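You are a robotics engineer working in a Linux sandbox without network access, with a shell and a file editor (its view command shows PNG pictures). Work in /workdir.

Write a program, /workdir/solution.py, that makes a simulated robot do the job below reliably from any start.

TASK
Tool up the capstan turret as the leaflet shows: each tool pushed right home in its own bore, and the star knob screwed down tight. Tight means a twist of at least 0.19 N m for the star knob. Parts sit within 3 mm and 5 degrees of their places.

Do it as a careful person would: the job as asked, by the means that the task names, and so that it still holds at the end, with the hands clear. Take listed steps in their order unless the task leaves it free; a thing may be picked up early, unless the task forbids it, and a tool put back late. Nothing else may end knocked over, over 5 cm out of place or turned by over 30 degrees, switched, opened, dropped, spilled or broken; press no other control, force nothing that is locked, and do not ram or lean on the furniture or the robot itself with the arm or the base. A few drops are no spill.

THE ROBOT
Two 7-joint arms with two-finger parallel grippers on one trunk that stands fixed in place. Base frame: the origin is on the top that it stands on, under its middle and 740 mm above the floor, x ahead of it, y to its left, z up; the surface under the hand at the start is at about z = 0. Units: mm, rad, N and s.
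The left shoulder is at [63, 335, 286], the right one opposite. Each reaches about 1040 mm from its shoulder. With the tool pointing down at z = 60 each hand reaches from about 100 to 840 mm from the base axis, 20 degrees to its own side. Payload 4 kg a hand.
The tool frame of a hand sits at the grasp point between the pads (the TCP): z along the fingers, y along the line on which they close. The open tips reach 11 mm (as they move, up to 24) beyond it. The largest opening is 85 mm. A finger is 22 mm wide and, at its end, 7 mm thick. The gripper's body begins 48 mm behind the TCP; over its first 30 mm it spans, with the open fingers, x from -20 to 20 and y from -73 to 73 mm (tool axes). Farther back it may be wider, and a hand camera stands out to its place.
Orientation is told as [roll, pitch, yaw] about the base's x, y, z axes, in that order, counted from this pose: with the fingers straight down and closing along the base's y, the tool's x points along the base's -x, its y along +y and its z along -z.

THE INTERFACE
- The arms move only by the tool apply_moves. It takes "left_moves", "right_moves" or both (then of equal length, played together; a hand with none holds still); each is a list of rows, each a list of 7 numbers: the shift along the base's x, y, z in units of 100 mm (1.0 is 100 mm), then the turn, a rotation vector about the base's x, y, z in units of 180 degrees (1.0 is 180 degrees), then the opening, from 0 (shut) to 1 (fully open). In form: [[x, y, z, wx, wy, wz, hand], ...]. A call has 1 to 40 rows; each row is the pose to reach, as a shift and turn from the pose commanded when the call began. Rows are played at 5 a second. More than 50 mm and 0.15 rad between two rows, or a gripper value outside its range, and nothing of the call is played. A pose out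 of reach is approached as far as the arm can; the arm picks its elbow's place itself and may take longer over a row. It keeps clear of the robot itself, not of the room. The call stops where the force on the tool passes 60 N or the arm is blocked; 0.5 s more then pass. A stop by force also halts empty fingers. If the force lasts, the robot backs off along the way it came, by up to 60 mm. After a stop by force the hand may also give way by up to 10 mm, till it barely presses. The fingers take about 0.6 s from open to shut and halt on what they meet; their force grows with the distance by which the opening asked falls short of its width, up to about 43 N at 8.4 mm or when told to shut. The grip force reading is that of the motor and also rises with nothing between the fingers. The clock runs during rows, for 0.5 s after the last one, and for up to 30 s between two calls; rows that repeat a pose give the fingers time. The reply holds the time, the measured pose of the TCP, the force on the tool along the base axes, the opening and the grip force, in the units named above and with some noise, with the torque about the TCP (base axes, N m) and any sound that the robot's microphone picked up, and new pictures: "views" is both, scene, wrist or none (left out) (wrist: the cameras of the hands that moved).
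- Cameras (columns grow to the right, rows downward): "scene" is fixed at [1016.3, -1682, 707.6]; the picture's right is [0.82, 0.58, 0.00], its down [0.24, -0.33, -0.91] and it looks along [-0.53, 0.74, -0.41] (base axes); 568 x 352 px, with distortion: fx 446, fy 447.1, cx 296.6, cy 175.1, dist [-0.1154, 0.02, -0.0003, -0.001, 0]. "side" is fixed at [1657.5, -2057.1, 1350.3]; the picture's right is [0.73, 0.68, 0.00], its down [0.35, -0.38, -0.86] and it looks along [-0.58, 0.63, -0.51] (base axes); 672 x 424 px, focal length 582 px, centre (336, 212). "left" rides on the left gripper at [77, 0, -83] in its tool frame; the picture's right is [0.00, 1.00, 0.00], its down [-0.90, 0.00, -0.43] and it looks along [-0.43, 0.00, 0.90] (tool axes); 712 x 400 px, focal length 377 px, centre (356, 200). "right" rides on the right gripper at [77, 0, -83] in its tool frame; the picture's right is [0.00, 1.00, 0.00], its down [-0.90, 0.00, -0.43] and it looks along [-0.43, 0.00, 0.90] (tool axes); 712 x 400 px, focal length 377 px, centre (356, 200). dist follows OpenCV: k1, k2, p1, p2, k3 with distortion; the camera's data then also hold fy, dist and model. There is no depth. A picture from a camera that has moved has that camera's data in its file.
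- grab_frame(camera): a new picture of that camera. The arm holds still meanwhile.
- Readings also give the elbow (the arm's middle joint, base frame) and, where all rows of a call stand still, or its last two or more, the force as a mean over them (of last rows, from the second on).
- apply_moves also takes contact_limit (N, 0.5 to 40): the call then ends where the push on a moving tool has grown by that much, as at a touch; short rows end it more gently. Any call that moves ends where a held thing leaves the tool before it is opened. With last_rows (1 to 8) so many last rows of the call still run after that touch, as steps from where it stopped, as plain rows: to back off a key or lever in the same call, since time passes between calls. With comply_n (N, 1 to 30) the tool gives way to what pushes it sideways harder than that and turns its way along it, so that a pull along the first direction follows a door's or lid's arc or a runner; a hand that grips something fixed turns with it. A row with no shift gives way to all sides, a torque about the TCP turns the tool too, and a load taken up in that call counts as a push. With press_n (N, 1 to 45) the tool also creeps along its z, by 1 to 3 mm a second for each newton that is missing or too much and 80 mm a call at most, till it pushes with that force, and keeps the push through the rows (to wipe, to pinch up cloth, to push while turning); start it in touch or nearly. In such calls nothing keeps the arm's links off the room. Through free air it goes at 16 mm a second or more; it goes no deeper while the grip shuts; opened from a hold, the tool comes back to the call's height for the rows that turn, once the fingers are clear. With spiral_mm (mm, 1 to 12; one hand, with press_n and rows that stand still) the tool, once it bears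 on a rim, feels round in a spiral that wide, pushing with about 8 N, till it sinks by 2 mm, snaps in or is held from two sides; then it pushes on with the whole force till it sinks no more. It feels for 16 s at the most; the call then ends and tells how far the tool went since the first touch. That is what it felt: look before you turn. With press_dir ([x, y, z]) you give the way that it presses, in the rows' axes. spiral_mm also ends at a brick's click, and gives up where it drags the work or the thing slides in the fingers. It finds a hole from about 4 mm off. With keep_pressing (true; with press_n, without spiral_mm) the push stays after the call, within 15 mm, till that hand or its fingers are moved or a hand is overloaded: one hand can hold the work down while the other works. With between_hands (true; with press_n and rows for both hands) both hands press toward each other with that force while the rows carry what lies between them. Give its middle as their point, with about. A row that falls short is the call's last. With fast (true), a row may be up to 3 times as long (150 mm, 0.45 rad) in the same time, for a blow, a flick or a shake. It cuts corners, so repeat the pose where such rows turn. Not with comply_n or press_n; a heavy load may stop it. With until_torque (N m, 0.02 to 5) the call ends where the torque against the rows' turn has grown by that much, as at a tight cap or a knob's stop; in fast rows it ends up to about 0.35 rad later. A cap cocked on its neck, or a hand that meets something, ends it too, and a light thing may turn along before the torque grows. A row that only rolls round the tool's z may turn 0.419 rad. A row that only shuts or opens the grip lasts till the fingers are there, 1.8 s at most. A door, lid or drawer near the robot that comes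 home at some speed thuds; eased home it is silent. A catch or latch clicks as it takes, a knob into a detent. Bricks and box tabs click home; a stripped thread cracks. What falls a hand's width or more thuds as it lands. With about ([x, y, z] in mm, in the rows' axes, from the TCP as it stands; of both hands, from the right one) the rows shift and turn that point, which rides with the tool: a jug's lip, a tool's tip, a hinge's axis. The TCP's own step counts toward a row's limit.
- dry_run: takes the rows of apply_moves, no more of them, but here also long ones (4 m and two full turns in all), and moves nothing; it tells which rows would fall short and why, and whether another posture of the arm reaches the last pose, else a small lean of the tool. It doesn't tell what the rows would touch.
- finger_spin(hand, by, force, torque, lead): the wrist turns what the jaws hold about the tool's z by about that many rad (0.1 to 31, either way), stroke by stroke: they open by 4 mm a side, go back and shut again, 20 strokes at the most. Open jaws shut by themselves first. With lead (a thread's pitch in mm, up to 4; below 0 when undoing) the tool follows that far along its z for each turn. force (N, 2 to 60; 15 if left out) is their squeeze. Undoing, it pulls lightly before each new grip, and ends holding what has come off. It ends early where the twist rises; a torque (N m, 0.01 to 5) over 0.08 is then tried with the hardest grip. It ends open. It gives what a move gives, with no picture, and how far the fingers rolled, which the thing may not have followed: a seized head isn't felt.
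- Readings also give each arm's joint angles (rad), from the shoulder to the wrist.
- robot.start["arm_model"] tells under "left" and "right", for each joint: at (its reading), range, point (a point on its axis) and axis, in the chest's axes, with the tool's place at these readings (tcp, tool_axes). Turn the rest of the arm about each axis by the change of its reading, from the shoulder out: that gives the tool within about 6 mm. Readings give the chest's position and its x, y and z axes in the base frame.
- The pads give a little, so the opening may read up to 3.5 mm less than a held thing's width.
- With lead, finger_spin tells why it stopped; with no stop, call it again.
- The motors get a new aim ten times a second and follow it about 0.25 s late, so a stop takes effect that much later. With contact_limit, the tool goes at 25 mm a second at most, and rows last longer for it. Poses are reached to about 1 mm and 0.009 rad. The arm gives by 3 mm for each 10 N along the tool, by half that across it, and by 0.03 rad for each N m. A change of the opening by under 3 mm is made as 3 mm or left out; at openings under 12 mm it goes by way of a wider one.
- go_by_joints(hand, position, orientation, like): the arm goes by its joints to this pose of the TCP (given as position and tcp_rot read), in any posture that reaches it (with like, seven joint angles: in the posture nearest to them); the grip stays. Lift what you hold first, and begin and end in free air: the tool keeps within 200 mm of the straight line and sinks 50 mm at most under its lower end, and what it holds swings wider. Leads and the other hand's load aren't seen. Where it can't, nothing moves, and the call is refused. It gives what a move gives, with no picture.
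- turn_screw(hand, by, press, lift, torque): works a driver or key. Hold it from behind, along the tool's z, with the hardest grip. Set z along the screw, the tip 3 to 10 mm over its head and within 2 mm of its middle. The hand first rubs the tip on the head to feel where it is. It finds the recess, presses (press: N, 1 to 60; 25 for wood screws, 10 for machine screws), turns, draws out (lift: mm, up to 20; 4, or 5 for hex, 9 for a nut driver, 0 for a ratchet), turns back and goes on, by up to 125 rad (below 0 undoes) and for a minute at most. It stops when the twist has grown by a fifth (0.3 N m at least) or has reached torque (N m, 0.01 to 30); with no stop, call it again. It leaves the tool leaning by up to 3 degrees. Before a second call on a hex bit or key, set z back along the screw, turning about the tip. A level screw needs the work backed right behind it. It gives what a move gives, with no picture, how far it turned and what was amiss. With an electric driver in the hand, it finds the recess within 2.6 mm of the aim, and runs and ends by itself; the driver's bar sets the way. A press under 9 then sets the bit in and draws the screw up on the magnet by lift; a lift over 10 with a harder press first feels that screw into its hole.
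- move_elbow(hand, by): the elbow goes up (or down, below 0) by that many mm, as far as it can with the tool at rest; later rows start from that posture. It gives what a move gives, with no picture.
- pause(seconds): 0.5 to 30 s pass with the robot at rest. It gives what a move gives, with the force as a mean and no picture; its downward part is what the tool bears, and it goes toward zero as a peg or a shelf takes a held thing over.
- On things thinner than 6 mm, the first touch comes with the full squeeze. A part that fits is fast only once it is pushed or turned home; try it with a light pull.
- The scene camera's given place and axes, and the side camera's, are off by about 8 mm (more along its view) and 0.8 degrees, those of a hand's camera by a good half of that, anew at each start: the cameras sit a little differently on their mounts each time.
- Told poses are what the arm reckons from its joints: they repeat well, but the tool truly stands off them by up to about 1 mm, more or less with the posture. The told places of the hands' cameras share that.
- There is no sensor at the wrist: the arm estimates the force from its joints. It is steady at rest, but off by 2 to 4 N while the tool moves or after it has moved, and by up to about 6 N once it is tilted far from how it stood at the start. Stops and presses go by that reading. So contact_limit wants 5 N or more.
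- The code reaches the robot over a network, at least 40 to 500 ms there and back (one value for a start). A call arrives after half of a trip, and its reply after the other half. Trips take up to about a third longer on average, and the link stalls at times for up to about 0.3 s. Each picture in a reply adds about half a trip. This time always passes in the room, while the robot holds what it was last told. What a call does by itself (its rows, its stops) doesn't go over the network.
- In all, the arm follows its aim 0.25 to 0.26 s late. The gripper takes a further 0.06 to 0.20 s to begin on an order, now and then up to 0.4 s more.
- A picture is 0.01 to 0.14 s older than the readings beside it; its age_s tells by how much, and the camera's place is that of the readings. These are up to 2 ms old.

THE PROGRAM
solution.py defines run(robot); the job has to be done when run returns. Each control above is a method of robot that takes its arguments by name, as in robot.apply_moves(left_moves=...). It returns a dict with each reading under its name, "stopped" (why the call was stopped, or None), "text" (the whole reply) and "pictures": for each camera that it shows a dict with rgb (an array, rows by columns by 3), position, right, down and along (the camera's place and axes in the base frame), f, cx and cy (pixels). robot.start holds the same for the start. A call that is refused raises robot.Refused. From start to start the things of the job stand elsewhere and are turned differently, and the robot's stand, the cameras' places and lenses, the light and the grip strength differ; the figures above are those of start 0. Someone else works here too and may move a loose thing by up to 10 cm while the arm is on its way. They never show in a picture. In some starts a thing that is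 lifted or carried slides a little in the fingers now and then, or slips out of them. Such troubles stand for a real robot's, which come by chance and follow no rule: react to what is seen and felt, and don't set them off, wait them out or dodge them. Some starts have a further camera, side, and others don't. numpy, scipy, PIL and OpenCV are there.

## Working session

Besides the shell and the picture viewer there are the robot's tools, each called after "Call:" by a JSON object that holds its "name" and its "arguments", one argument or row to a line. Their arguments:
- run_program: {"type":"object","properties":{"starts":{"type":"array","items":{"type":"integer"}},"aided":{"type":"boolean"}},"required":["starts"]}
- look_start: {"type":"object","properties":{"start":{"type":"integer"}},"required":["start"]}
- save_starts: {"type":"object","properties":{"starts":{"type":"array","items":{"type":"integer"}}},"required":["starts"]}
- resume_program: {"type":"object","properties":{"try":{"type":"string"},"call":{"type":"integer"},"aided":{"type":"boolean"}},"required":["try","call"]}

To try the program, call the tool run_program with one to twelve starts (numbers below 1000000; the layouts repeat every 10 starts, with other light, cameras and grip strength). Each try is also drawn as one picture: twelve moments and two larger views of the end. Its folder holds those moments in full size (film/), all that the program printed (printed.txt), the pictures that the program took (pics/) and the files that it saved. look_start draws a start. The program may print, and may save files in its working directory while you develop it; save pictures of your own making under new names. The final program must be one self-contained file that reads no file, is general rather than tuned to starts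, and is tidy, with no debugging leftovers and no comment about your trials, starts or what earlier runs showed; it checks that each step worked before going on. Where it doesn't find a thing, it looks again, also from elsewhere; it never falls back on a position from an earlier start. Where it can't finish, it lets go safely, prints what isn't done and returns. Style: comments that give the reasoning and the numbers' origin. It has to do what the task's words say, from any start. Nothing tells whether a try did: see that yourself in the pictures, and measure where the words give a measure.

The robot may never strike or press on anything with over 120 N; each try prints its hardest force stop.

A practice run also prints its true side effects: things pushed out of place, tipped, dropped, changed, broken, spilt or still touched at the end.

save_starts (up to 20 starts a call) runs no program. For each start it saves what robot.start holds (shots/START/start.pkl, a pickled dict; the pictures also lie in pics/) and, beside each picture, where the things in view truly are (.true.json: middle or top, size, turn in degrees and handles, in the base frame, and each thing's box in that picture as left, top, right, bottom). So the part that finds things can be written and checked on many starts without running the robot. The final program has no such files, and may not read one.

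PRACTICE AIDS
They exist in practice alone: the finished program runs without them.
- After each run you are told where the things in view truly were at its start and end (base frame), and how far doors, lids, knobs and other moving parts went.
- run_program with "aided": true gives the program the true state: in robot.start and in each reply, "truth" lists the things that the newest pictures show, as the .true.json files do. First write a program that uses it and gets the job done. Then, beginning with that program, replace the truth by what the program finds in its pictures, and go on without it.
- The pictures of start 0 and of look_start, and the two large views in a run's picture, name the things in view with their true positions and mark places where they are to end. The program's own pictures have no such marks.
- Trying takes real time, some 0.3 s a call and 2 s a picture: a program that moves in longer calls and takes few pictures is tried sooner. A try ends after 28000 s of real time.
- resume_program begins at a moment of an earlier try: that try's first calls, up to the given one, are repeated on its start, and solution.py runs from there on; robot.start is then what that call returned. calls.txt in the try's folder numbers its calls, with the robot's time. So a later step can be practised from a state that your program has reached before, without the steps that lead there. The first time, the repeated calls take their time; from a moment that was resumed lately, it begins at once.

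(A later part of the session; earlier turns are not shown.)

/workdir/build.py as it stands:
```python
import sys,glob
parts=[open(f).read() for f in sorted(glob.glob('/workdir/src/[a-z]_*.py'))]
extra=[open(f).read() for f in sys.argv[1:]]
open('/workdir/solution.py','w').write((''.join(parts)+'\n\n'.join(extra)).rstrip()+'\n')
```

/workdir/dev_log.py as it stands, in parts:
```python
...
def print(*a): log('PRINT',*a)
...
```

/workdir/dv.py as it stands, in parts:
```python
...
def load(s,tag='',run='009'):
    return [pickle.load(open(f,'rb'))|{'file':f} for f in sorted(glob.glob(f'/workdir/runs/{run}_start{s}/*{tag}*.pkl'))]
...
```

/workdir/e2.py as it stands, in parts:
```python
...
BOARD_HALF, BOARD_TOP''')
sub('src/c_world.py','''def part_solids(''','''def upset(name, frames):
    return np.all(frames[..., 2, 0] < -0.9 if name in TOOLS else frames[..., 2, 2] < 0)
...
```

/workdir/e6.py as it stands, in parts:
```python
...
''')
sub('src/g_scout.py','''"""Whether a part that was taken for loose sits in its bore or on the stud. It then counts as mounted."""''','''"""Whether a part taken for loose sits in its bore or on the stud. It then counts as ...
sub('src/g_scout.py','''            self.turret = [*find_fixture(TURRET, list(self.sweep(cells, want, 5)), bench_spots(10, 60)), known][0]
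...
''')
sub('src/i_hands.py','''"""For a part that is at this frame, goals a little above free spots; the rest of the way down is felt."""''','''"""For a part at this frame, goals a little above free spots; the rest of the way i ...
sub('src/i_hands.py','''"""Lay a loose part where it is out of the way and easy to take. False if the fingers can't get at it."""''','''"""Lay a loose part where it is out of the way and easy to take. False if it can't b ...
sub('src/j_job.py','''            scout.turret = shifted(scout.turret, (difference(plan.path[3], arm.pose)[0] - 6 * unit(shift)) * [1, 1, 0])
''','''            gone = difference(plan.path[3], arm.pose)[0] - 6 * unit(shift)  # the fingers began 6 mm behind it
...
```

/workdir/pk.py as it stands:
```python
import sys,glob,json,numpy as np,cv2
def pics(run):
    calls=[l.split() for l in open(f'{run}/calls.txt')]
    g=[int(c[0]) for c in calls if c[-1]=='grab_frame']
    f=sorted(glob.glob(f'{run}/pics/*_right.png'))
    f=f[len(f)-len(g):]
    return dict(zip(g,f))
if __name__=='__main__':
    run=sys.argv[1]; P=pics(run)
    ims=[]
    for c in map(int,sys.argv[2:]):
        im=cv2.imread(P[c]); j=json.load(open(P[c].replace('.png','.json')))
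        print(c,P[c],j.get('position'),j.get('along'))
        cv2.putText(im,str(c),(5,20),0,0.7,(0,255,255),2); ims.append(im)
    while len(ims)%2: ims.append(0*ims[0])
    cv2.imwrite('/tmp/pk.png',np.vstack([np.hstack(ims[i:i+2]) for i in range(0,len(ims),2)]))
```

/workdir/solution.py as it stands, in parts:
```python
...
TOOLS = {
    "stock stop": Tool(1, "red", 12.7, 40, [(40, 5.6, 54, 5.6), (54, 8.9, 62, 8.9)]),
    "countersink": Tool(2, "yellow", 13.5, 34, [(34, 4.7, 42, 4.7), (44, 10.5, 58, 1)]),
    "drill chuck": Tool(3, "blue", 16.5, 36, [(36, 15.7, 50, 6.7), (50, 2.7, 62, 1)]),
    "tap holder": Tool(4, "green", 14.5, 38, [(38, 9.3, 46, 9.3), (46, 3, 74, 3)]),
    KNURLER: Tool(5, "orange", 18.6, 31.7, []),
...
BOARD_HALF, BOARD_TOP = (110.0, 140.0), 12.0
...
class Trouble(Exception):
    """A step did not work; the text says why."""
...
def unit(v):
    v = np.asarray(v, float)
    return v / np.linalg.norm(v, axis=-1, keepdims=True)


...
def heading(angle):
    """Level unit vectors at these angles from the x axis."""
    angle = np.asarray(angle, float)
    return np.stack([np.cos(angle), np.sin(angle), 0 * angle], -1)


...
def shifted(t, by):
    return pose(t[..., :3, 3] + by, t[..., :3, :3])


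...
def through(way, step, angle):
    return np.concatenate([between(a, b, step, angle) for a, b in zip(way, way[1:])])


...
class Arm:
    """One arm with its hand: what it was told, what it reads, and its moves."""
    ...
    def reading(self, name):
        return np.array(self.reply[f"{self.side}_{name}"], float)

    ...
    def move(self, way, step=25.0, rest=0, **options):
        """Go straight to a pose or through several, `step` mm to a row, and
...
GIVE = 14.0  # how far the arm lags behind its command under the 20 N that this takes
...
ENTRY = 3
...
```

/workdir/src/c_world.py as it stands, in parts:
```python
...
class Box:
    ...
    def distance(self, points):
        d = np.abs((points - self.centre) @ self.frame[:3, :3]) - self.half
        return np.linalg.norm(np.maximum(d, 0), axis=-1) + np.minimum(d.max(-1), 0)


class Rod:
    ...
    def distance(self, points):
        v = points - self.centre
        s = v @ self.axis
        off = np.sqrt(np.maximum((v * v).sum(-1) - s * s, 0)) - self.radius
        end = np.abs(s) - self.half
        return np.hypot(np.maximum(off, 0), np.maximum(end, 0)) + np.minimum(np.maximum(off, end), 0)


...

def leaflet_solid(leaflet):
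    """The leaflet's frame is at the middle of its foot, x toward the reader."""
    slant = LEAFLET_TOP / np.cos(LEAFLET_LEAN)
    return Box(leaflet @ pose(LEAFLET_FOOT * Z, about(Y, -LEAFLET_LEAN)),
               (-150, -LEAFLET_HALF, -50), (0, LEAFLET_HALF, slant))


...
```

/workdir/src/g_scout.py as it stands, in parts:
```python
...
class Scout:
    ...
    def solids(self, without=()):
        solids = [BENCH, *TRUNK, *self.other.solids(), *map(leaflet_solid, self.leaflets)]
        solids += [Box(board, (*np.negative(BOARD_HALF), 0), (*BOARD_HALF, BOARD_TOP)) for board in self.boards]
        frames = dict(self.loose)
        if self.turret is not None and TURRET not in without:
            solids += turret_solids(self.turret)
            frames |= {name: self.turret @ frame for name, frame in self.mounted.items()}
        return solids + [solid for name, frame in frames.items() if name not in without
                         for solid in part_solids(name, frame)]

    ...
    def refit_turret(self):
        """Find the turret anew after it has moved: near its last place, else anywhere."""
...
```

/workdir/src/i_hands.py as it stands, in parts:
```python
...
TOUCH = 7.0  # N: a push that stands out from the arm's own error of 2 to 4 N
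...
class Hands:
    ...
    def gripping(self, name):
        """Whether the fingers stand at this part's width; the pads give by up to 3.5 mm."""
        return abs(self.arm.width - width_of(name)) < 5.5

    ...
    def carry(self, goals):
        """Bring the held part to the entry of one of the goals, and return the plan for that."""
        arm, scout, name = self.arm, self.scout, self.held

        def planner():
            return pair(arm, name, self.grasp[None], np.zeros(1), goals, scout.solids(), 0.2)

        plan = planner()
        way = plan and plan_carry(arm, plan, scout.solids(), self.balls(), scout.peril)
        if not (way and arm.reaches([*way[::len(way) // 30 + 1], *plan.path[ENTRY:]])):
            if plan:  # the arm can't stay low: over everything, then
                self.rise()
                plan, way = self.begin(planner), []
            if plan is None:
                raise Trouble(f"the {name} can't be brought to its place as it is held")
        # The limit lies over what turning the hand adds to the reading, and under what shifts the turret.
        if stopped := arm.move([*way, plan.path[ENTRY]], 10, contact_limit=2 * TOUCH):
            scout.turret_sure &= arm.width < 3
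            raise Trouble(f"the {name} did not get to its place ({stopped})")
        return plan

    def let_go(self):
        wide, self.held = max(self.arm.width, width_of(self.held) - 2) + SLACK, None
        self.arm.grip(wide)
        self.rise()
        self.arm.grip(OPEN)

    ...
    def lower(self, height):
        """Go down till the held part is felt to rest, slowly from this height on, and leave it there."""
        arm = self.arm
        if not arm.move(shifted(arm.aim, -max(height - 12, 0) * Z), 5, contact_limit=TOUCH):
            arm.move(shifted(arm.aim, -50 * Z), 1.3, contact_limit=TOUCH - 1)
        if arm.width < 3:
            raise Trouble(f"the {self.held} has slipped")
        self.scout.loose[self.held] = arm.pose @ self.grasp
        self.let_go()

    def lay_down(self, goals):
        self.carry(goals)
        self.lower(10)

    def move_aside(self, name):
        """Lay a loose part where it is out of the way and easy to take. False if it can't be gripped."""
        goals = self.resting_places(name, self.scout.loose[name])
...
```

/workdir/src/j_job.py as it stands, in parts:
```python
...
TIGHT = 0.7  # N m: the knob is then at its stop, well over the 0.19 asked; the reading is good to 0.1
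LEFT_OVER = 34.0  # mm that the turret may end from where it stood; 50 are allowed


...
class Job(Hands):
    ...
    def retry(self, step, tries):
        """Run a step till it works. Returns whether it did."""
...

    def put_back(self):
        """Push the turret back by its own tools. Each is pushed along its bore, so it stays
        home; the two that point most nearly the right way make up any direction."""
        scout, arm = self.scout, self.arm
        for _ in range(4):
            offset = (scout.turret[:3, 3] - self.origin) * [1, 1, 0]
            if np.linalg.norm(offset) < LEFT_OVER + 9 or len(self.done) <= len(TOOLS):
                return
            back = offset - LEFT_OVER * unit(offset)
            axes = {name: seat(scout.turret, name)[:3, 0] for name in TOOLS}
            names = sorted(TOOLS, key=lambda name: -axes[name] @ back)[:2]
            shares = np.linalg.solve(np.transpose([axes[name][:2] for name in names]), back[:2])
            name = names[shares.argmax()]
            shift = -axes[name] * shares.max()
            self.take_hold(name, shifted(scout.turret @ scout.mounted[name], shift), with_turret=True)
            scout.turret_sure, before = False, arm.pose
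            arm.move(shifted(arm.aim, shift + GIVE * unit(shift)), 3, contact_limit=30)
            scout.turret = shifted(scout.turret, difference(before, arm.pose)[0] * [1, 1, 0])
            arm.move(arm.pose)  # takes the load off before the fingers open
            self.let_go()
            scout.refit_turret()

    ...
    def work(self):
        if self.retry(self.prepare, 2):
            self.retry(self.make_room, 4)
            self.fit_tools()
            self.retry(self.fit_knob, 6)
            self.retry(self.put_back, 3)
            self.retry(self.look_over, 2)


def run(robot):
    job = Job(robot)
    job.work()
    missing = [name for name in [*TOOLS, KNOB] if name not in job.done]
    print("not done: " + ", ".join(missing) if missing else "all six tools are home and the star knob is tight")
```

View /tmp/pk.png

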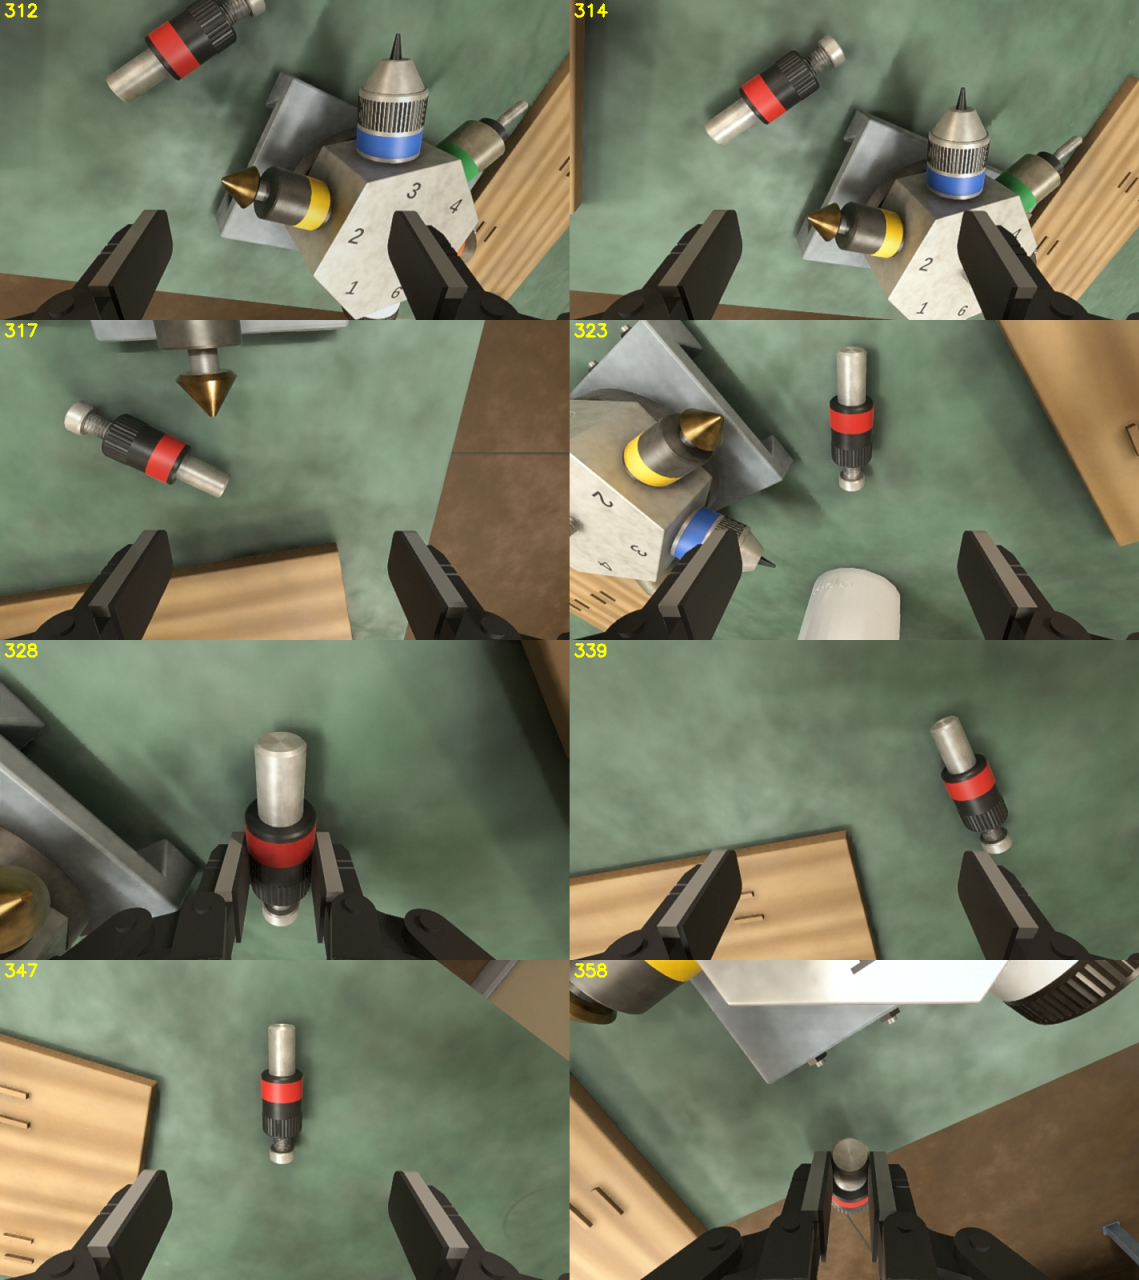

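```bash
cd /workdir && awk '$2>1140' runs/024_start149/calls.txt | awk '{printf "%s:%s:%s  ", $1,$2,substr($4,1,5)} END{print ""}'; python - <<'E'
import json
from pk import pics
run='runs/024_start149'
P=pics(run)
for k in sorted(P):
    if 370<k or k<70: print(k,json.load(open(P[k].replace('.png','.json')))['position'])
E
cat q7.py; cat dev_log.py
```

```text
381:1140.7:apply  382:1143.6:apply  383:1144.5:apply  384:1145.7:apply  385:1147.2:apply  386:1148.6:apply  387:1153.3:go_by  388:1153.6:grab_  389:1156.5:go_by  390:1158.9:go_by  391:1159.2:grab_  392:1164.4:go_by  393:1167.0:go_by  394:1168.0:apply  395:1168.9:apply  396:1169.9:apply  397:1170.1:dry_r  398:1170.4:grab_  399:1172.2:apply  400:1173.1:apply  401:1177.5:apply  402:1178.8:apply  403:1181.9:apply  404:1182.8:apply  405:1184.0:apply  406:1185.5:apply  407:1187.0:apply  408:1189.2:go_by  409:1189.4:grab_  410:1194.5:go_by  411:1194.8:grab_  412:1201.9:go_by  413:1202.8:apply  414:1203.8:apply  415:1204.7:apply  416:1205.0:dry_r  417:1205.2:grab_  418:1207.0:apply  419:1208.0:apply  420:1212.3:apply  421:1213.5:apply  422:1216.2:apply  423:1217.2:apply  424:1218.5:apply  425:1220.2:apply  426:1221.6:apply  427:1223.7:go_by  428:1224.0:grab_  429:1229.0:go_by  430:1229.3:grab_  431:1236.9:go_by  432:1243.1:go_by  433:1244.1:apply  434:1245.0:apply  435:1246.0:apply  436:1246.2:dry_r  437:1246.5:grab_  438:1248.3:apply  439:1249.2:apply  440:1253.6:apply  441:1255.4:apply  442:1258.2:apply  443:1259.1:apply  444:1260.7:apply  445:1262.2:apply  446:1263.6:apply  447:1267.3:go_by  448:1267.5:grab_  449:1274.5:go_by  450:1280.9:go_by  451:1281.1:grab_  452:1283.0:go_by  453:1283.2:grab_  454:1290.2:go_by  455:1296.6:go_by  456:1296.9:grab_  457:1304.0:go_by  458:1309.7:go_by  459:1310.0:grab_  460:1317.7:go_by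  461:1325.0:go_by  462:1325.3:grab_  463:1332.5:go_by  464:1332.8:grab_  
4 [144.1, -760.9, 412.3]
7 [537.7, -139.4, 412.1]
9 [277.3, -138.6, 412.5]
13 [255.3, -734.3, 413.1]
15 [252.5, -816.6, 412.1]
19 [254.4, 50.4, 412.3]
24 [254.6, -893.8, 412.2]
28 [256.1, -597.5, 412.7]
32 [515.3, -59.5, 412.8]
35 [321.8, -335.8, 259.2]
38 [208.8, -226.1, 259.8]
41 [210.0, -447.7, 259.3]
44 [319.5, -444.5, 225.2]
47 [167.8, -375.8, 282.0]
63 [376.7, -431.3, 285.2]
66 [287.0, -217.2, 286.0]
68 [235.0, -112.4, 199.4]
377 [289.1, -346.2, 247.9]
388 [401.3, -336.9, 285.4]
391 [186.7, -250.7, 285.5]
398 [286.9, -342.8, 249.3]
409 [312.0, -285.3, 310.5]
411 [392.9, -454.8, 246.1]
417 [280.0, -338.1, 249.0]
428 [304.5, -282.2, 311.0]
430 [385.4, -450.3, 246.0]
437 [295.0, -361.4, 243.5]
448 [346.2, -432.2, 285.1]
451 [255.6, -218.2, 285.5]
453 [261.1, -213.3, 285.6]
456 [352.1, -427.8, 284.7]
459 [257.6, -152.3, 189.9]
462 [261.2, -278.7, 243.6]
464 [379.1, -218.7, 354.4]
exec(open('q4.py').read().rsplit("if __name__",1)[0])
def L(run,k): return pickle.load(open(glob.glob(f'runs/{run}/{k:03d}_*.pkl')[0],'rb'))
if __name__=='__main__':
  ims=[]
  for run,ks,c in [('019_start21',[29,30,31,46],(362,-549,31)),('019_start21',[164,165,166,167],(240,-702,101)),('019_start24',[107,108,109,110],(260,-626,106)),('019_start28',[129,130,131,132],(287,-264,106))]:
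    for k in ks:
        d=L(run,k); sc=mk(d,int(run[-2:])); p=Picture(d,sc.camera,[]); 
        ims.append(crop(draw(p,[],2),p.pixels(np.array([c],float))[0],2,80))
  mont(ims,'tmp/m.png',4,1)
import pickle,time,traceback,functools,builtins
np.set_printoptions(suppress=True,precision=2,linewidth=200)
LOG=open('log.txt','w'); DEV={'n':0,'depth':0,'tag':'','truth':{},'job':None}
def now():
    j=DEV['job']; return j.arm.reply.get('time_s',0) if j else 0
def log(*a): LOG.write('%6.1f '%now()+' '*DEV['depth']+' '.join(str(x) for x in a)+'\n'); LOG.flush()
def print(*a): log('PRINT',*a)
def fr(t):
    if t is None: return None
    return '%s rpy%s'%(t[:3,3].round(1),np.degrees(Rotation.from_matrix(t[:3,:3]).as_euler('xyz')).round(1))
def short(x):
    if isinstance(x,Plan): return 'Plan(grasp %s goal %s)'%(fr(pose(x.grasp[:3,3],FINGERS_DOWN@x.grasp[:3,:3])),fr(x.goal))
    if isinstance(x,Fit): return 'Fit(%.2f %s)'%(x.support,fr(x.frame))
    if isinstance(x,np.ndarray): return fr(x) if x.shape==(4,4) else (x.round(2) if x.size<8 else 'arr%s'%(x.shape,))
    if isinstance(x,(Goals,Picture)) or callable(x): return type(x).__name__
    if isinstance(x,(tuple,list)): return [short(v) for v in x] if len(x)<5 else 'list'
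    if isinstance(x,(float,np.floating)): return round(float(x),3)
    return x
def trace(cls,name,enter=True):
    f=getattr(cls,name)
    @functools.wraps(f)
    def g(self,*a,**k):
        if enter: log('>',name,*[short(x) for x in a])
        old=DEV['tag']; DEV['tag']=name if enter else old; DEV['depth']+=1; t0=time.process_time()
        try: r=f(self,*a,**k)
        finally: DEV['depth']-=1; DEV['tag']=old
        if r is not None or not enter: log('<',name,short(r),'cpu %.1f'%(time.process_time()-t0))
        return r
    setattr(cls,name,g)
for n in 'close_on pick lay_down move_aside take_hold recover let_go'.split(): trace(Hands,n)
trace(Hands,'begin',False); trace(Job,'room_wanted',False)
for n in 'prepare make_room aim_at insert push_home inspect fit_tool set_knob spin tighten put_back look_over'.split():
    if hasattr(Job,n): trace(Job,n)
for n in 'locate search refit_turret'.split(): trace(Scout,n)
for n in 'held_part turret_in mounted_part'.split(): trace(Scout,n,False)
_shoot=Scout.shoot
def shoot(self):
    r=self.robot.grab_frame(camera=self.arm.side); data=r['pictures'][self.arm.side]; j=DEV['job']
    for t in r.get('truth',[]): DEV['truth'][t['name']]=t
    rec=dict(data,truth=r.get('truth'),hand=self.arm.pose,q=self.arm.joints,mount=self.camera.mount,cast=self.camera.cast,level=self.camera.level,turret=self.turret,boards=self.boards,leaflets=self.leaflets,loose=dict(self.loose),mounted=dict(self.mounted),held=j.held,grasp=j.grasp)
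    pickle.dump(rec,open('%03d_%s.pkl'%(DEV['n'],DEV['tag']),'wb'))
    log('pic',DEV['n'],*(['TRUTH',*[(t['name'][:8],t['centre'],t['yaw']) for t in r['truth'] if t['name'] in (j.held,'capstan turret')]] if j.held and r.get('truth') else [])); DEV['n']+=1
    return Picture(data,self.camera,self.screens())
Scout.shoot=shoot
_call=Arm.call
def call(self,control,**k):
    r=_call(self,control,**k); DEV['calls']=DEV.get('calls',0)+1
    opts={a:b for a,b in k.items() if a in('contact_limit','press_n','spiral_mm','by','comply_n','until_torque')}
    if opts or r['stopped'] or DEV['tag'] in('tighten','close_on','make_room','put_back'):
        extra=[l for l in r['text'].split('truth')[0].split('\n') if l and not l.startswith(('left','right','chest','time'))]
        log(control,opts,'p',self.reading('position'),'F',self.reading('contact_force'),'T',self.reading('wrist_torque'),'w',self.width,'|',*extra)
    return r
Arm.call=call
_init=Job.__init__
def init(self,robot): _init(self,robot); DEV['job']=self
Job.__init__=init
_prep=Job.prepare
def prep(self):
    _prep(self); s=self.scout; log('turret',fr(s.turret),'mount',s.camera.mount*[1,1,1,100,100,100],'boards',[fr(b) for b in s.boards],'leaflet',[fr(b) for b in s.leaflets])
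    for n,f in s.loose.items(): log('  ',n,fr(f))
Job.prepare=prep
_run=run
def run(robot):
    try: _run(robot)
    except Exception: log(traceback.format_exc()); raise
    finally: log('END cpu %.0f pics %d calls %d'%(time.process_time(),DEV['n'],DEV.get('calls',0)))
trace(Scout,'study',False); trace(Scout,'caught',False)
_pc=plan_carry
def plan_carry(*a):
    t0=time.process_time(); w=_pc(*a); log('carry way',w and len(w),w and 'z %.0f..%.0f'%(min(t[2,3] for t in w),max(t[2,3] for t in w)),'cpu %.1f'%(time.process_time()-t0)); return w
_re=Arm.reaches
def reaches(self,path):
    r=_re(self,path)
    if not r: log('DRY RUN FAILS',len(path),self.robot.dry_run(**{self.side + "_moves": self.rows(path)})["text"][:400])
    return r
Arm.reaches=reaches
trace(Job,'wiggle')
_adv=Job.advance
def adv(self,goal,*a): _adv(self,goal,*a); log('gap %.1f'%self.gap(goal))
Job.advance=adv
_wig=Job.wiggle
def wig(self,goal): _wig(self,goal); log('WIGGLED gap %.1f'%self.gap(goal))
Job.wiggle=wig
```

```bash
cd /workdir && cat dev_resume.py; python pk.py runs/024_start149 377 388 398 409 417 428 437 448 >/dev/null; python -c "
import cv2,numpy as np
cv2.imwrite('/tmp/pk.png',cv2.resize(cv2.imread('/tmp/pk.png'),None,fx=0.8,fy=0.8,interpolation=cv2.INTER_AREA))"; awk '$2>1080 && $2<1141' runs/024_start149/calls.txt | awk '{printf "%s:%s:%s  ", $1,$2,substr($4,1,5)} END{print ""}'
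```

```text
def restore(job,file):
    d=pickle.load(open(file,'rb')); s=job.scout
    s.camera.mount,s.camera.cast,s.camera.level=d['mount'],d['cast'],d['level']
    s.turret,s.boards,s.leaflets,s.loose,s.mounted=d['turret'],d['boards'],d['leaflets'],dict(d['loose']),dict(d['mounted'])
    job.origin=s.turret[:3,3]; s.brink=(480,-1150); s.bare=lambda p:(p[...,0]<470)
def run(robot):
    st=pickle.load(open('/workdir/shots/1/start.pkl','rb'))
    robot.start.setdefault('arm_model',st['arm_model'])
    robot.start.setdefault('pictures',{})
    if 'right' not in robot.start['pictures']: robot.start['pictures']['right']=robot.grab_frame(camera='right')['pictures']['right']
    job=Job(robot)
    try: trial(job)
    except Exception: log(traceback.format_exc())
345:1082.6:go_by  346:1082.8:grab_  347:1088.4:go_by  348:1088.6:grab_  349:1091.4:go_by  350:1092.3:apply  351:1093.3:apply  352:1094.2:apply  353:1094.5:dry_r  354:1094.7:grab_  355:1096.3:apply  356:1097.3:apply  357:1101.7:apply  358:1103.3:apply  359:1104.5:apply  360:1105.6:apply  361:1106.8:apply  362:1107.9:apply  363:1109.0:apply  364:1110.2:apply  365:1111.3:apply  366:1112.5:apply  367:1113.6:apply  368:1114.6:apply  369:1115.7:apply  370:1117.3:apply  371:1118.6:apply  372:1128.9:go_by  373:1129.9:apply  374:1130.8:apply  375:1131.8:apply  376:1132.0:dry_r  377:1132.3:grab_  378:1134.1:apply  379:1135.0:apply  380:1139.4:apply  381:1140.7:apply  
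```

View /tmp/pk.png

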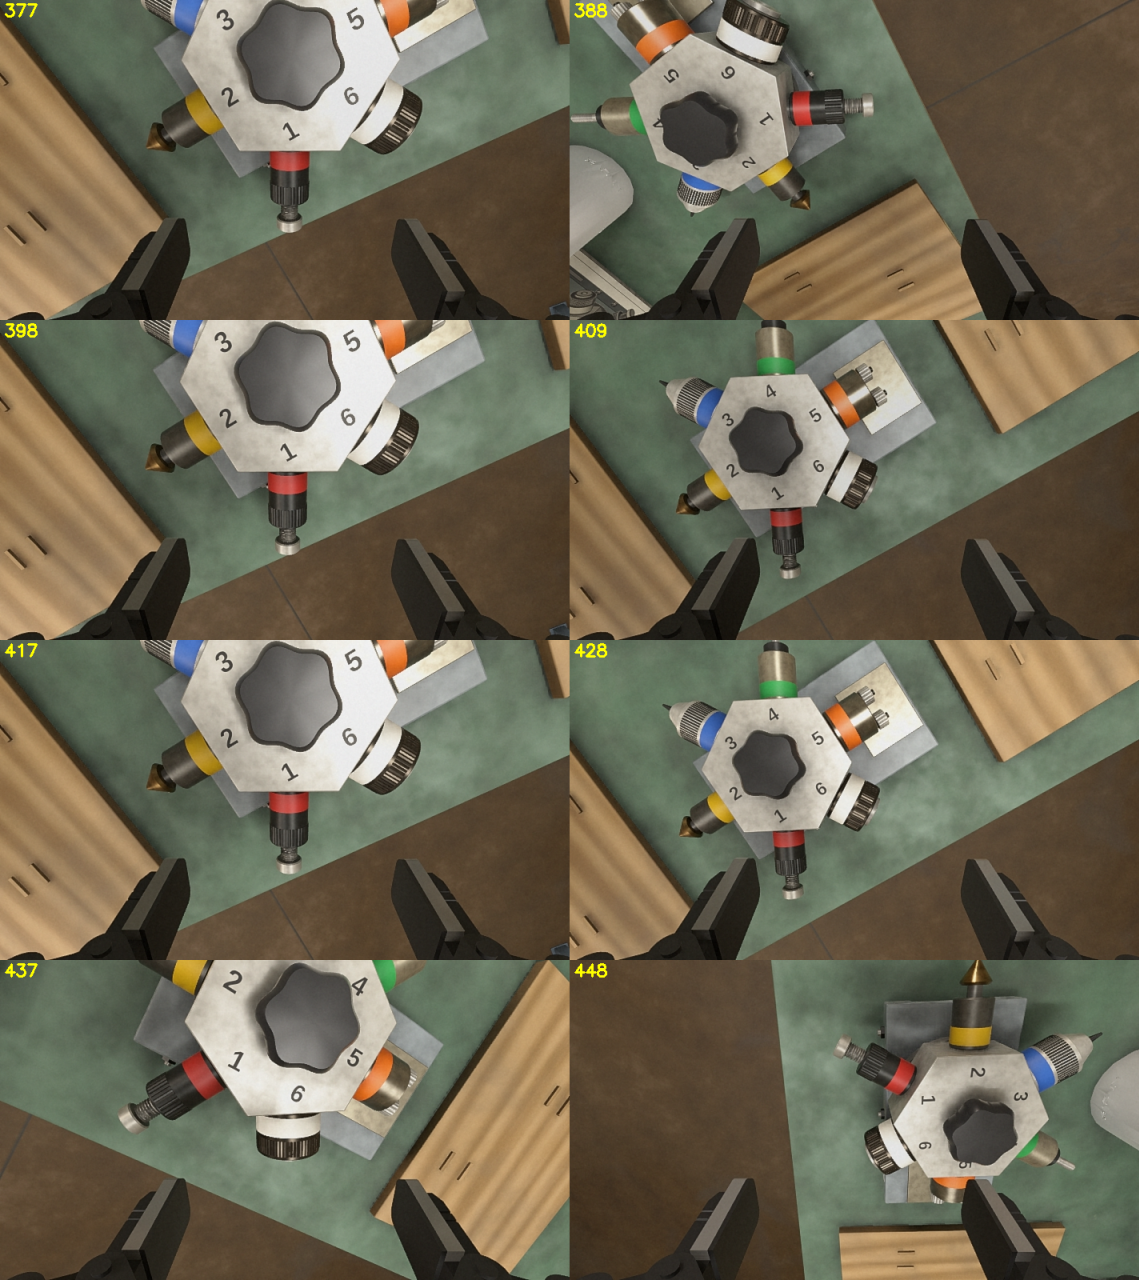

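```bash
cd /workdir && cp solution.py final_v1.py && cat > dev_t149.py <<'E'
def run(robot):
    st=pickle.load(open('/workdir/shots/1/start.pkl','rb'))
    robot.start.setdefault('arm_model',st['arm_model'])
    arm=Arm(robot,'right'); arm.opening=0
    def show(tag): builtins.print(tag,arm.reading('position'),'F',arm.reading('contact_force'),'T',arm.reading('wrist_torque'),'w',arm.width,arm.reading('gripper_force'),arm.reply['stopped'],[ (t['centre'],t['yaw']) for t in arm.reply.get('truth',[]) if t['name']=='capstan turret'])
    show('start'); builtins.print(arm.pose)
    robot.grab_frame(camera='right')
    d=-heading(np.radians(-28))
    for k in range(12):
        arm.move(shifted(arm.aim,4*d),3,contact_limit=30,views='wrist' if k%2 else 'none'); show(k)
    arm.move(arm.pose,views='wrist'); show('end')
E
python build.py dev_log.py dev_t149.py
```

```text
(no output)
```

Call:
{"name": "resume_program", "arguments": {
  "try": "024_start149",
  "call": 381,
  "aided": true
}}

```text
start 149: the program ran to its end; ended at 1157 s after 14 calls; force stops 0; side effects: turret base is still touched; turret stock stop is still touched; picture: runs/025_start149/film.png
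truly, at the start (base frame, mm): capstan turret middle [211.0, -313.0, 49.0], turned 93.0 degrees; stock stop middle [172.0, -609.0, 25.0], turned -170.0 degrees; countersink middle [168.0, -169.0, 14.0], turned -179.0 degrees; drill chuck middle [374.0, -602.0, 29.0], turned -30.0 degrees; tap holder middle [289.0, -141.0, 27.0], turned 29.0 degrees; knurling head middle [70.0, -449.0, 19.0], turned -156.0 degrees; die holder middle [181.0, -71.0, 33.0], turned -152.0 degrees; star knob middle [374.0, 41.0, 18.0], turned 129.0 degrees; turret parts board middle [246.0, -623.0, 8.0], turned 94.0 degrees; turret parts board middle [224.0, -42.0, 8.0], turned 92.0 degrees
truly, at the end (base frame, mm): capstan turret middle [259.0, -302.0, 49.0], turned 93.0 degrees; stock stop middle [320.0, -358.0, 64.0], turned -27.0 degrees; countersink middle [263.0, -392.0, 63.0], turned -87.0 degrees; drill chuck middle [203.0, -363.0, 63.0], turned -147.0 degrees; tap holder middle [195.0, -293.0, 63.0], turned 153.0 degrees; knurling head middle [257.0, -268.0, 63.0], turned 93.0 degrees; die holder middle [305.0, -298.0, 64.0], turned 33.0 degrees; star knob middle [260.0, -327.0, 101.0], turned 21.0 degrees; turret parts board middle [246.0, -623.0, 8.0], turned 94.0 degrees; turret parts board middle [224.0, -42.0, 8.0], turned 92.0 degrees; brown postal box inner wall middle [352.0, 520.0, 2.0], turned to 0.0 degrees (shut 90.0, open 0.0); brown postal box wall top middle [330.0, 520.0, 2.0], turned to 0.0 degrees (shut 90.0, open 0.0); brown postal box left front ear middle [308.0, 420.0, 2.0], turned to 0.0 degrees (shut 90.0, open 0.0); brown postal box front wall middle [308.0, 520.0, 2.0], turned to -0.0 degrees (shut 90.0, open 0.0); brown postal box right front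 ear middle [309.0, 620.0, 2.0], turned to 0.0 degrees (shut 90.0, open 0.0); brown postal box left side middle [217.0, 419.0, 2.0], turned to 0.0 degrees (shut 90.0, open 0.0)
truly, parts that move: brown postal box inner wall turns from 90 (shut) to 0 (open) degrees: 0 at the start, 0 to 0 on the way, 0 at the end; brown postal box wall top turns from 90 (shut) to 0 (open) degrees: 0 at the start, 0 to 0 on the way, 0 at the end; brown postal box left front ear turns from 90 (shut) to 0 (open) degrees: 0 at the start, 0 to 0 on the way, 0 at the end; brown postal box front wall turns from 90 (shut) to 0 (open) degrees: -0 at the start, -0 to -0 on the way, -0 at the end; brown postal box left side turns from 90 (shut) to 0 (open) degrees: 0 at the start, 0 to 0 on the way, 0 at the end; brown postal box right side turns from 90 (shut) to 0 (open) degrees: 0 at the start, 0 to 0 on the way, 0 at the end; brown postal box left lid wing turns from 90 (shut) to 0 (open) degrees: 0 at the start, 0 to 0 on the way, 0 at the end; brown postal box right front ear turns from 90 (shut) to 0 (open) degrees: 0 at the start, 0 to 0 on the way, 0 at the end
start [ 347.  -373.6   71.4] F [0.6 1.1 2.3] T [-0.44  0.25  0.19] w 25.3 22.8 None [([281.0, -317.0, 49.0], 93.0)]
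[[  -0.88    0.46   -0.13  347.  ]
 [   0.45    0.89    0.06 -373.6 ]
 [   0.14    0.     -0.99   71.4 ]
 [   0.      0.      0.      1.  ]]
0 [ 346.8 -373.5   71.6] F [ 4.9 -1.   0.8] T [-0.5   0.13  0.19] w 25.3 22.4 None [([281.0, -317.0, 49.0], 93.0)]
1 [ 346.6 -373.3   71.9] F [10.5 -5.9  2.4] T [-0.48  0.33  0.34] w 25.3 22.4 None [([281.0, -317.0, 49.0], 93.0)]
2 [ 346.3 -373.4   72.2] F [15.6 -8.5  1.4] T [-0.57  0.13  0.48] w 25.3 22.7 None [([281.0, -317.0, 49.0], 93.0)]
3 [ 345.  -372.6   72.6] F [ 18.9 -13.7   0. ] T [-0.5   0.12  0.48] w 25.3 23.3 None [([281.0, -317.0, 49.0], 93.0)]
4 [ 341.7 -370.6   73.2] F [ 18.9 -14.6  -0.1] T [-0.25  0.12  0.14] w 25.3 23.0 None [([281.0, -317.0, 49.0], 93.0)]
5 [ 338.5 -368.5   73.7] F [ 19.4 -15.2  -7.1] T [-0.18  0.04  0.2 ] w 25.3 22.3 None [([279.0, -316.0, 49.0], 93.0)]
6 [ 334.5 -365.6   73.8] F [ 20.1 -13.3  -0.7] T [-0.26  0.28  0.28] w 25.3 21.9 None [([275.0, -313.0, 49.0], 93.0)]
7 [ 332.6 -364.5   73.9] F [ 22.3 -12.8  -3.2] T [-0.63  0.27  0.14] w 25.3 22.9 None [([273.0, -311.0, 49.0], 93.0)]
8 [ 327.9 -361.4   73.9] F [ 20.4 -11.9  -2.2] T [0.03 0.08 0.11] w 25.3 23.2 None [([269.0, -308.0, 49.0], 93.0)]
9 [ 325.3 -359.8   73.8] F [ 18.5 -10.   -2. ] T [-0.82 -0.19  0.2 ] w 25.3 22.9 None [([266.0, -307.0, 49.0], 93.0)]
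10 [ 321.8 -357.9   74.1] F [22.7 -9.5 -0.6] T [-0.65  0.35  0.12] w 25.3 23.0 None [([263.0, -304.0, 49.0], 93.0)]
11 [ 317.6 -355.6   74. ] F [ 19.4 -10.4  -3. ] T [-0.29 -0.09 -0.07] w 25.3 22.6 None [([259.0, -302.0, 49.0], 93.0)]
end [ 317.5 -355.6   73.6] F [ 0.8  0.8 -1.5] T [-0.33  0.53  0.24] w 25.3 22.8 None [([259.0, -302.0, 49.0], 93.0)]
```

```bash
cd /workdir && cat ed.py && PYTHONPATH=. python - <<'E'
def sub(f,a,b):
    s=open(f).read(); assert s.count(a)==1,(f,a,s.count(a)); open(f,'w').write(s.replace(a,b))
sub('src/c_world.py','''def leaflet_solid(leaflet):''','''def board_solid(board):
    return Box(board, (*np.negative(BOARD_HALF), 0), (*BOARD_HALF, BOARD_TOP))


def leaflet_solid(leaflet):''')
sub('src/g_scout.py','''        solids += [Box(board, (*np.negative(BOARD_HALF), 0), (*BOARD_HALF, BOARD_TOP)) for board in self.boards]
''','''        solids += map(board_solid, self.boards)
''')
sub('src/i_hands.py','''        # The limit lies over what turning the hand adds to the reading, and under what shifts the turret.
        if stopped := arm.move([*way, plan.path[ENTRY]], 10, contact_limit=2 * TOUCH):
            scout.turret_sure &= arm.width < 3
            raise Trouble(f"the {name} did not get to its place ({stopped})")
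        return plan
''','''        # A tool that slips may be caught by its shank, and then hangs low enough to drag a board
        # along, unfelt. Near the boards the grip is therefore checked every 40 mm.
        way = through([arm.aim, *way, plan.path[ENTRY]], 10, 0.1)
        near = np.any([board_solid(board).distance(way[:-1, :3, 3] * [1, 1, 0]) < 40 for board in scout.boards], 0)
        for leg in np.split(way, np.flatnonzero(near)[3::4] + 1):
            # The limit lies over what turning the hand adds to the reading, and under what shifts the turret.
            stopped = arm.move(leg, 10, contact_limit=2 * TOUCH)
            if stopped or not self.gripping(name):
                scout.turret_sure &= arm.width < 3
                raise Trouble(f"the {name} did not get to its place ({stopped or 'it has slipped'})")
        return plan
''')
sub('src/j_job.py','''    def put_back(self):
        """Push the turret back by its own tools. Each is pushed along its bore, so it stays
        home; the two that point most nearly the right way make up any direction."""
        scout, arm = self.scout, self.arm
        for _ in range(4):
            offset = (scout.turret[:3, 3] - self.origin) * [1, 1, 0]
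            if np.linalg.norm(offset) < LEFT_OVER + 9 or len(self.done) <= len(TOOLS):
                return
            back = offset - LEFT_OVER * unit(offset)
''','''    def displaced(self):
        return self.origin is not None and np.linalg.norm(self.scout.turret[:3, 3] - self.origin) > LEFT_OVER + 9

    def put_back(self):
        """Push the turret back by its own tools. Each is pushed along its bore, so it stays
        home; the two that point most nearly the right way make up any direction."""
        scout, arm, lost = self.scout, self.arm, GIVE
        for _ in range(5):
            if not self.displaced():
                return
            stood = scout.turret[:3, 3]
            back = stood - self.origin - LEFT_OVER * unit(stood - self.origin)
''')
sub('src/j_job.py','''            arm.move(shifted(arm.aim, shift + GIVE * unit(shift)), 3, contact_limit=30)
''','''            arm.move(shifted(arm.aim, shift + lost * unit(shift)), 3, contact_limit=40)
''')
sub('src/j_job.py','''            self.let_go()
            scout.refit_turret()

    def fetch''','''            self.let_go()
            scout.refit_turret()
            # A weak grip also slides along the tool, till the fingers meet the turret: allow for that.
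            lost = np.clip(lost + (stood + shift - scout.turret[:3, 3]) @ unit(shift), GIVE, 2 * GIVE)
        if self.displaced():
            raise Trouble("the turret does not go back")

    def fetch''')
sub('src/j_job.py','''            self.retry(self.put_back, 3)
''','''            if self.done >= set(TOOLS):
                self.retry(self.put_back, 3)
''')
sub('src/j_job.py','''    print("not done: "''','''    missing += ["pushing the turret back"] * int(job.displaced())
    print("not done: "''')
E
python build.py; awk 'length>112{print FILENAME": "FNR": "length}' solution.py; grep -n "self.turret = None\|self.origin" solution.py
```

```text
def sub(f,a,b):
    s=open(f).read(); assert a in s,(f,a); open(f,'w').write(s.replace(a,b))
def cut(f,a,b,new):
    s=open(f).read(); i=s.index(a); j=s.index(b,i) if b else len(s); open(f,'w').write(s[:i]+new+s[j:])
solution.py: 1841: 115
solution.py: 2023: 113
1251:        self.turret = None
1945:        self.origin = None  # where the turret stood
1964:        self.origin = self.scout.turret[:3, 3]
2023:        return self.origin is not None and np.linalg.norm(self.scout.turret[:3, 3] - self.origin) > LEFT_OVER + 9
2033:            back = stood - self.origin - LEFT_OVER * unit(stood - self.origin)
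```

```bash
cd /workdir && PYTHONPATH=. python - <<'E'
from ed import sub
sub('src/i_hands.py','''        near = np.any([board_solid(board).distance(way[:-1, :3, 3] * [1, 1, 0]) < 40 for board in scout.boards], 0)
''','''        below = way[:-1, :3, 3] * [1, 1, 0]
        near = np.any([board_solid(board).distance(below) < 40 for board in scout.boards], 0)
''')
sub('src/j_job.py','''        return self.origin is not None and np.linalg.norm(self.scout.turret[:3, 3] - self.origin) > LEFT_OVER + 9
''','''        """Whether the turret stands too far from where it stood."""
        return self.origin is not None and np.linalg.norm(self.scout.turret[:3, 3] - self.origin) > STRAYED
''')
sub('src/j_job.py','''LEFT_OVER = 34.0  # mm that the turret may end from where it stood; 50 are allowed
''','''STRAYED, LEFT_OVER = 43.0, 33.0  # mm that the turret may end from where it stood (50 are allowed), and the aim
''')
E
python build.py; awk 'length>112{print FILENAME": "FNR": "length}' solution.py; python -c "import solution"; diff final_v1.py solution.py
```

```text
371a372,375
> def board_solid(board):
>     return Box(board, (*np.negative(BOARD_HALF), 0), (*BOARD_HALF, BOARD_TOP))
> 
> 
1145c1149
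<         solids += [Box(board, (*np.negative(BOARD_HALF), 0), (*BOARD_HALF, BOARD_TOP)) for board in self.boards]
---
>         solids += map(board_solid, self.boards)
1834,1837c1838,1848
<         # The limit lies over what turning the hand adds to the reading, and under what shifts the turret.
<         if stopped := arm.move([*way, plan.path[ENTRY]], 10, contact_limit=2 * TOUCH):
<             scout.turret_sure &= arm.width < 3
<             raise Trouble(f"the {name} did not get to its place ({stopped})")
---
>         # A tool that slips may be caught by its shank, and then hangs low enough to drag a board
>         # along, unfelt. Near the boards the grip is therefore checked every 40 mm.
>         way = through([arm.aim, *way, plan.path[ENTRY]], 10, 0.1)
>         below = way[:-1, :3, 3] * [1, 1, 0]
>         near = np.any([board_solid(board).distance(below) < 40 for board in scout.boards], 0)
>         for leg in np.split(way, np.flatnonzero(near)[3::4] + 1):
>             # The limit lies over what turning the hand adds to the reading, and under what shifts the turret.
>             stopped = arm.move(leg, 10, contact_limit=2 * TOUCH)
>             if stopped or not self.gripping(name):
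>                 scout.turret_sure &= arm.width < 3
>                 raise Trouble(f"the {name} did not get to its place ({stopped or 'it has slipped'})")
1919c1930
< LEFT_OVER = 34.0  # mm that the turret may end from where it stood; 50 are allowed
---
> STRAYED, LEFT_OVER = 43.0, 33.0  # mm that the turret may end from where it stood (50 are allowed), and the aim
2011a2023,2026
>     def displaced(self):
>         """Whether the turret stands too far from where it stood."""
>         return self.origin is not None and np.linalg.norm(self.scout.turret[:3, 3] - self.origin) > STRAYED
> 
2015,2018c2030,2032
<         scout, arm = self.scout, self.arm
<         for _ in range(4):
<             offset = (scout.turret[:3, 3] - self.origin) * [1, 1, 0]
<             if np.linalg.norm(offset) < LEFT_OVER + 9 or len(self.done) <= len(TOOLS):
---
>         scout, arm, lost = self.scout, self.arm, GIVE
>         for _ in range(5):
>             if not self.displaced():
2020c2034,2035
<             back = offset - LEFT_OVER * unit(offset)
---
>             stood = scout.turret[:3, 3]
>             back = stood - self.origin - LEFT_OVER * unit(stood - self.origin)
2028c2043
<             arm.move(shifted(arm.aim, shift + GIVE * unit(shift)), 3, contact_limit=30)
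---
>             arm.move(shifted(arm.aim, shift + lost * unit(shift)), 3, contact_limit=40)
2032a2048,2051
>             # A weak grip also slides along the tool, till the fingers meet the turret: allow for that.
>             lost = np.clip(lost + (stood + shift - scout.turret[:3, 3]) @ unit(shift), GIVE, 2 * GIVE)
>         if self.displaced():
>             raise Trouble("the turret does not go back")
2238c2257,2258
<             self.retry(self.put_back, 3)
---
>             if self.done >= set(TOOLS):
>                 self.retry(self.put_back, 3)
2245a2266
>     missing += ["pushing the turret back"] * int(job.displaced())
```

Call:
{"name": "run_program", "arguments": {
  "starts": [148,149]
}}

```text
start 148: the program ran to its end; ended at 1227 s after 473 calls; force stops 0; side effects: none; picture: runs/026_start148/film.png
truly, at the start (base frame, mm): capstan turret middle [200.0, -276.0, 49.0], turned 89.0 degrees; stock stop middle [344.0, -442.0, 13.0], turned 172.0 degrees; countersink middle [132.0, -36.0, 26.0], turned -59.0 degrees; drill chuck middle [148.0, -728.0, 29.0], turned 118.0 degrees; tap holder middle [332.0, -100.0, 27.0], turned -143.0 degrees; knurling head middle [245.0, -510.0, 20.0], turned 103.0 degrees; die holder middle [69.0, -138.0, 21.0], turned -163.0 degrees; star knob middle [368.0, 59.0, 14.0], turned -58.0 degrees; turret parts board middle [237.0, -634.0, 8.0], turned 102.0 degrees; turret parts board middle [214.0, -5.0, 8.0], turned 91.0 degrees
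truly, at the end (base frame, mm): capstan turret middle [237.0, -270.0, 49.0], turned 91.0 degrees; stock stop middle [296.0, -328.0, 63.0], turned -29.0 degrees; countersink middle [239.0, -361.0, 63.0], turned -89.0 degrees; drill chuck middle [180.0, -330.0, 63.0], turned -149.0 degrees; tap holder middle [173.0, -260.0, 63.0], turned 151.0 degrees; knurling head middle [236.0, -236.0, 63.0], turned 91.0 degrees; die holder middle [283.0, -267.0, 64.0], turned 31.0 degrees; star knob middle [237.0, -295.0, 101.0], turned -161.0 degrees; brown postal box inner wall middle [352.0, 520.0, 2.0], turned to 0.0 degrees (shut 90.0, open 0.0); brown postal box wall top middle [330.0, 520.0, 2.0], turned to 0.0 degrees (shut 90.0, open 0.0); brown postal box left front ear middle [308.0, 420.0, 2.0], turned to 0.0 degrees (shut 90.0, open 0.0); brown postal box front wall middle [308.0, 520.0, 2.0], turned to -0.0 degrees (shut 90.0, open 0.0); brown postal box right front ear middle [309.0, 620.0, 2.0], turned to 0.0 degrees (shut 90.0, open 0.0); brown postal box left side middle [217.0, 419.0, 2.0], turned to 0.0 degrees (shut 90.0, open 0.0); brown postal box middle [217.0, 520.0, 2.0], turned 90.0 degrees; turret parts board middle [237.0, -634.0, 8.0], turned 102.0 degrees
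truly, parts that move: brown postal box inner wall turns from 90 (shut) to 0 (open) degrees: 0 at the start, 0 to 0 on the way, 0 at the end; brown postal box wall top turns from 90 (shut) to 0 (open) degrees: 0 at the start, 0 to 0 on the way, 0 at the end; brown postal box left front ear turns from 90 (shut) to 0 (open) degrees: 0 at the start, 0 to 0 on the way, 0 at the end; brown postal box front wall turns from 90 (shut) to 0 (open) degrees: -0 at the start, -0 to -0 on the way, -0 at the end; brown postal box right front ear turns from 90 (shut) to 0 (open) degrees: 0 at the start, 0 to 0 on the way, 0 at the end; brown postal box left side turns from 90 (shut) to 0 (open) degrees: 0 at the start, 0 to 0 on the way, 0 at the end; brown postal box right side turns from 90 (shut) to 0 (open) degrees: 0 at the start, 0 to 0 on the way, 0 at the end; brown postal box left back ear turns from 90 (shut) to 0 (open) degrees: 0 at the start, 0 to 0 on the way, 0 at the end
trying again: the die holder did not get to its place (stopped in row 4 (right hand): the held thing left the tool; the commanded pose is now the measured one)
trying again: the countersink did not get to its place (stopped in row 4 (right hand): the held thing left the tool; the commanded pose is now the measured one)
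all six tools are home and the star knob is tight

start 149: the program ran to its end; ended at 1718 s after 678 calls; force stops 0; side effects: none; picture: runs/026_start149/film.png
truly, at the start (base frame, mm): capstan turret middle [211.0, -313.0, 49.0], turned 93.0 degrees; stock stop middle [172.0, -609.0, 25.0], turned -170.0 degrees; countersink middle [168.0, -169.0, 14.0], turned -179.0 degrees; drill chuck middle [374.0, -602.0, 29.0], turned -30.0 degrees; tap holder middle [289.0, -141.0, 27.0], turned 29.0 degrees; knurling head middle [70.0, -449.0, 19.0], turned -156.0 degrees; die holder middle [181.0, -71.0, 33.0], turned -152.0 degrees; star knob middle [374.0, 41.0, 18.0], turned 129.0 degrees; turret parts board middle [246.0, -623.0, 8.0], turned 94.0 degrees; turret parts board middle [224.0, -42.0, 8.0], turned 92.0 degrees
truly, at the end (base frame, mm): capstan turret middle [253.0, -318.0, 49.0], turned 91.0 degrees; stock stop middle [312.0, -376.0, 63.0], turned -29.0 degrees; countersink middle [254.0, -408.0, 63.0], turned -89.0 degrees; drill chuck middle [195.0, -378.0, 63.0], turned -149.0 degrees; tap holder middle [189.0, -308.0, 63.0], turned 151.0 degrees; knurling head middle [252.0, -283.0, 63.0], turned 91.0 degrees; die holder middle [299.0, -316.0, 64.0], turned 31.0 degrees; star knob middle [253.0, -343.0, 101.0], turned 109.0 degrees; brown postal box inner wall middle [352.0, 520.0, 2.0], turned to 0.0 degrees (shut 90.0, open 0.0); brown postal box wall top middle [330.0, 520.0, 2.0], turned to 0.0 degrees (shut 90.0, open 0.0); brown postal box left front ear middle [308.0, 420.0, 2.0], turned to 0.0 degrees (shut 90.0, open 0.0); brown postal box front wall middle [308.0, 520.0, 2.0], turned to -0.0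 degrees (shut 90.0, open 0.0); turret parts board middle [246.0, -623.0, 8.0], turned 94.0 degrees; brown postal box right front ear middle [309.0, 620.0, 2.0], turned to 0.0 degrees (shut 90.0, open 0.0); brown postal box left side middle [217.0, 419.0, 2.0], turned to 0.0 degrees (shut 90.0, open 0.0); brown postal box middle [217.0, 520.0, 2.0], turned 90.0 degrees
truly, parts that move: brown postal box inner wall turns from 90 (shut) to 0 (open) degrees: 0 at the start, 0 to 0 on the way, 0 at the end; brown postal box wall top turns from 90 (shut) to 0 (open) degrees: 0 at the start, 0 to 0 on the way, 0 at the end; brown postal box left front ear turns from 90 (shut) to 0 (open) degrees: 0 at the start, 0 to 0 on the way, 0 at the end; brown postal box front wall turns from 90 (shut) to 0 (open) degrees: -0 at the start, -0 to -0 on the way, -0 at the end; brown postal box left side turns from 90 (shut) to 0 (open) degrees: 0 at the start, 0 to 0 on the way, 0 at the end; brown postal box right side turns from 90 (shut) to 0 (open) degrees: 0 at the start, 0 to 0 on the way, 0 at the end; brown postal box left lid wing turns from 90 (shut) to 0 (open) degrees: 0 at the start, 0 to 0 on the way, 0 at the end; brown postal box right front ear turns from 90 (shut) to 0 (open) degrees: 0 at the start, 0 to 0 on the way, 0 at the end
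trying again: the hand did not get where it should (stopped in row 4 (right hand): the held thing left the tool; the commanded pose is now the measured one)
trying again: the stock stop did not get to its place (it has slipped)
trying again: the stock stop has slipped
trying again: the star knob did not get to its place (stopped in row 3 (right hand): the held thing left the tool; the commanded pose is now the measured one)
trying again: the star knob did not get to its place (stopped in row 4 (right hand): the held thing left the tool; the commanded pose is now the measured one)
all six tools are home and the star knob is tight
```

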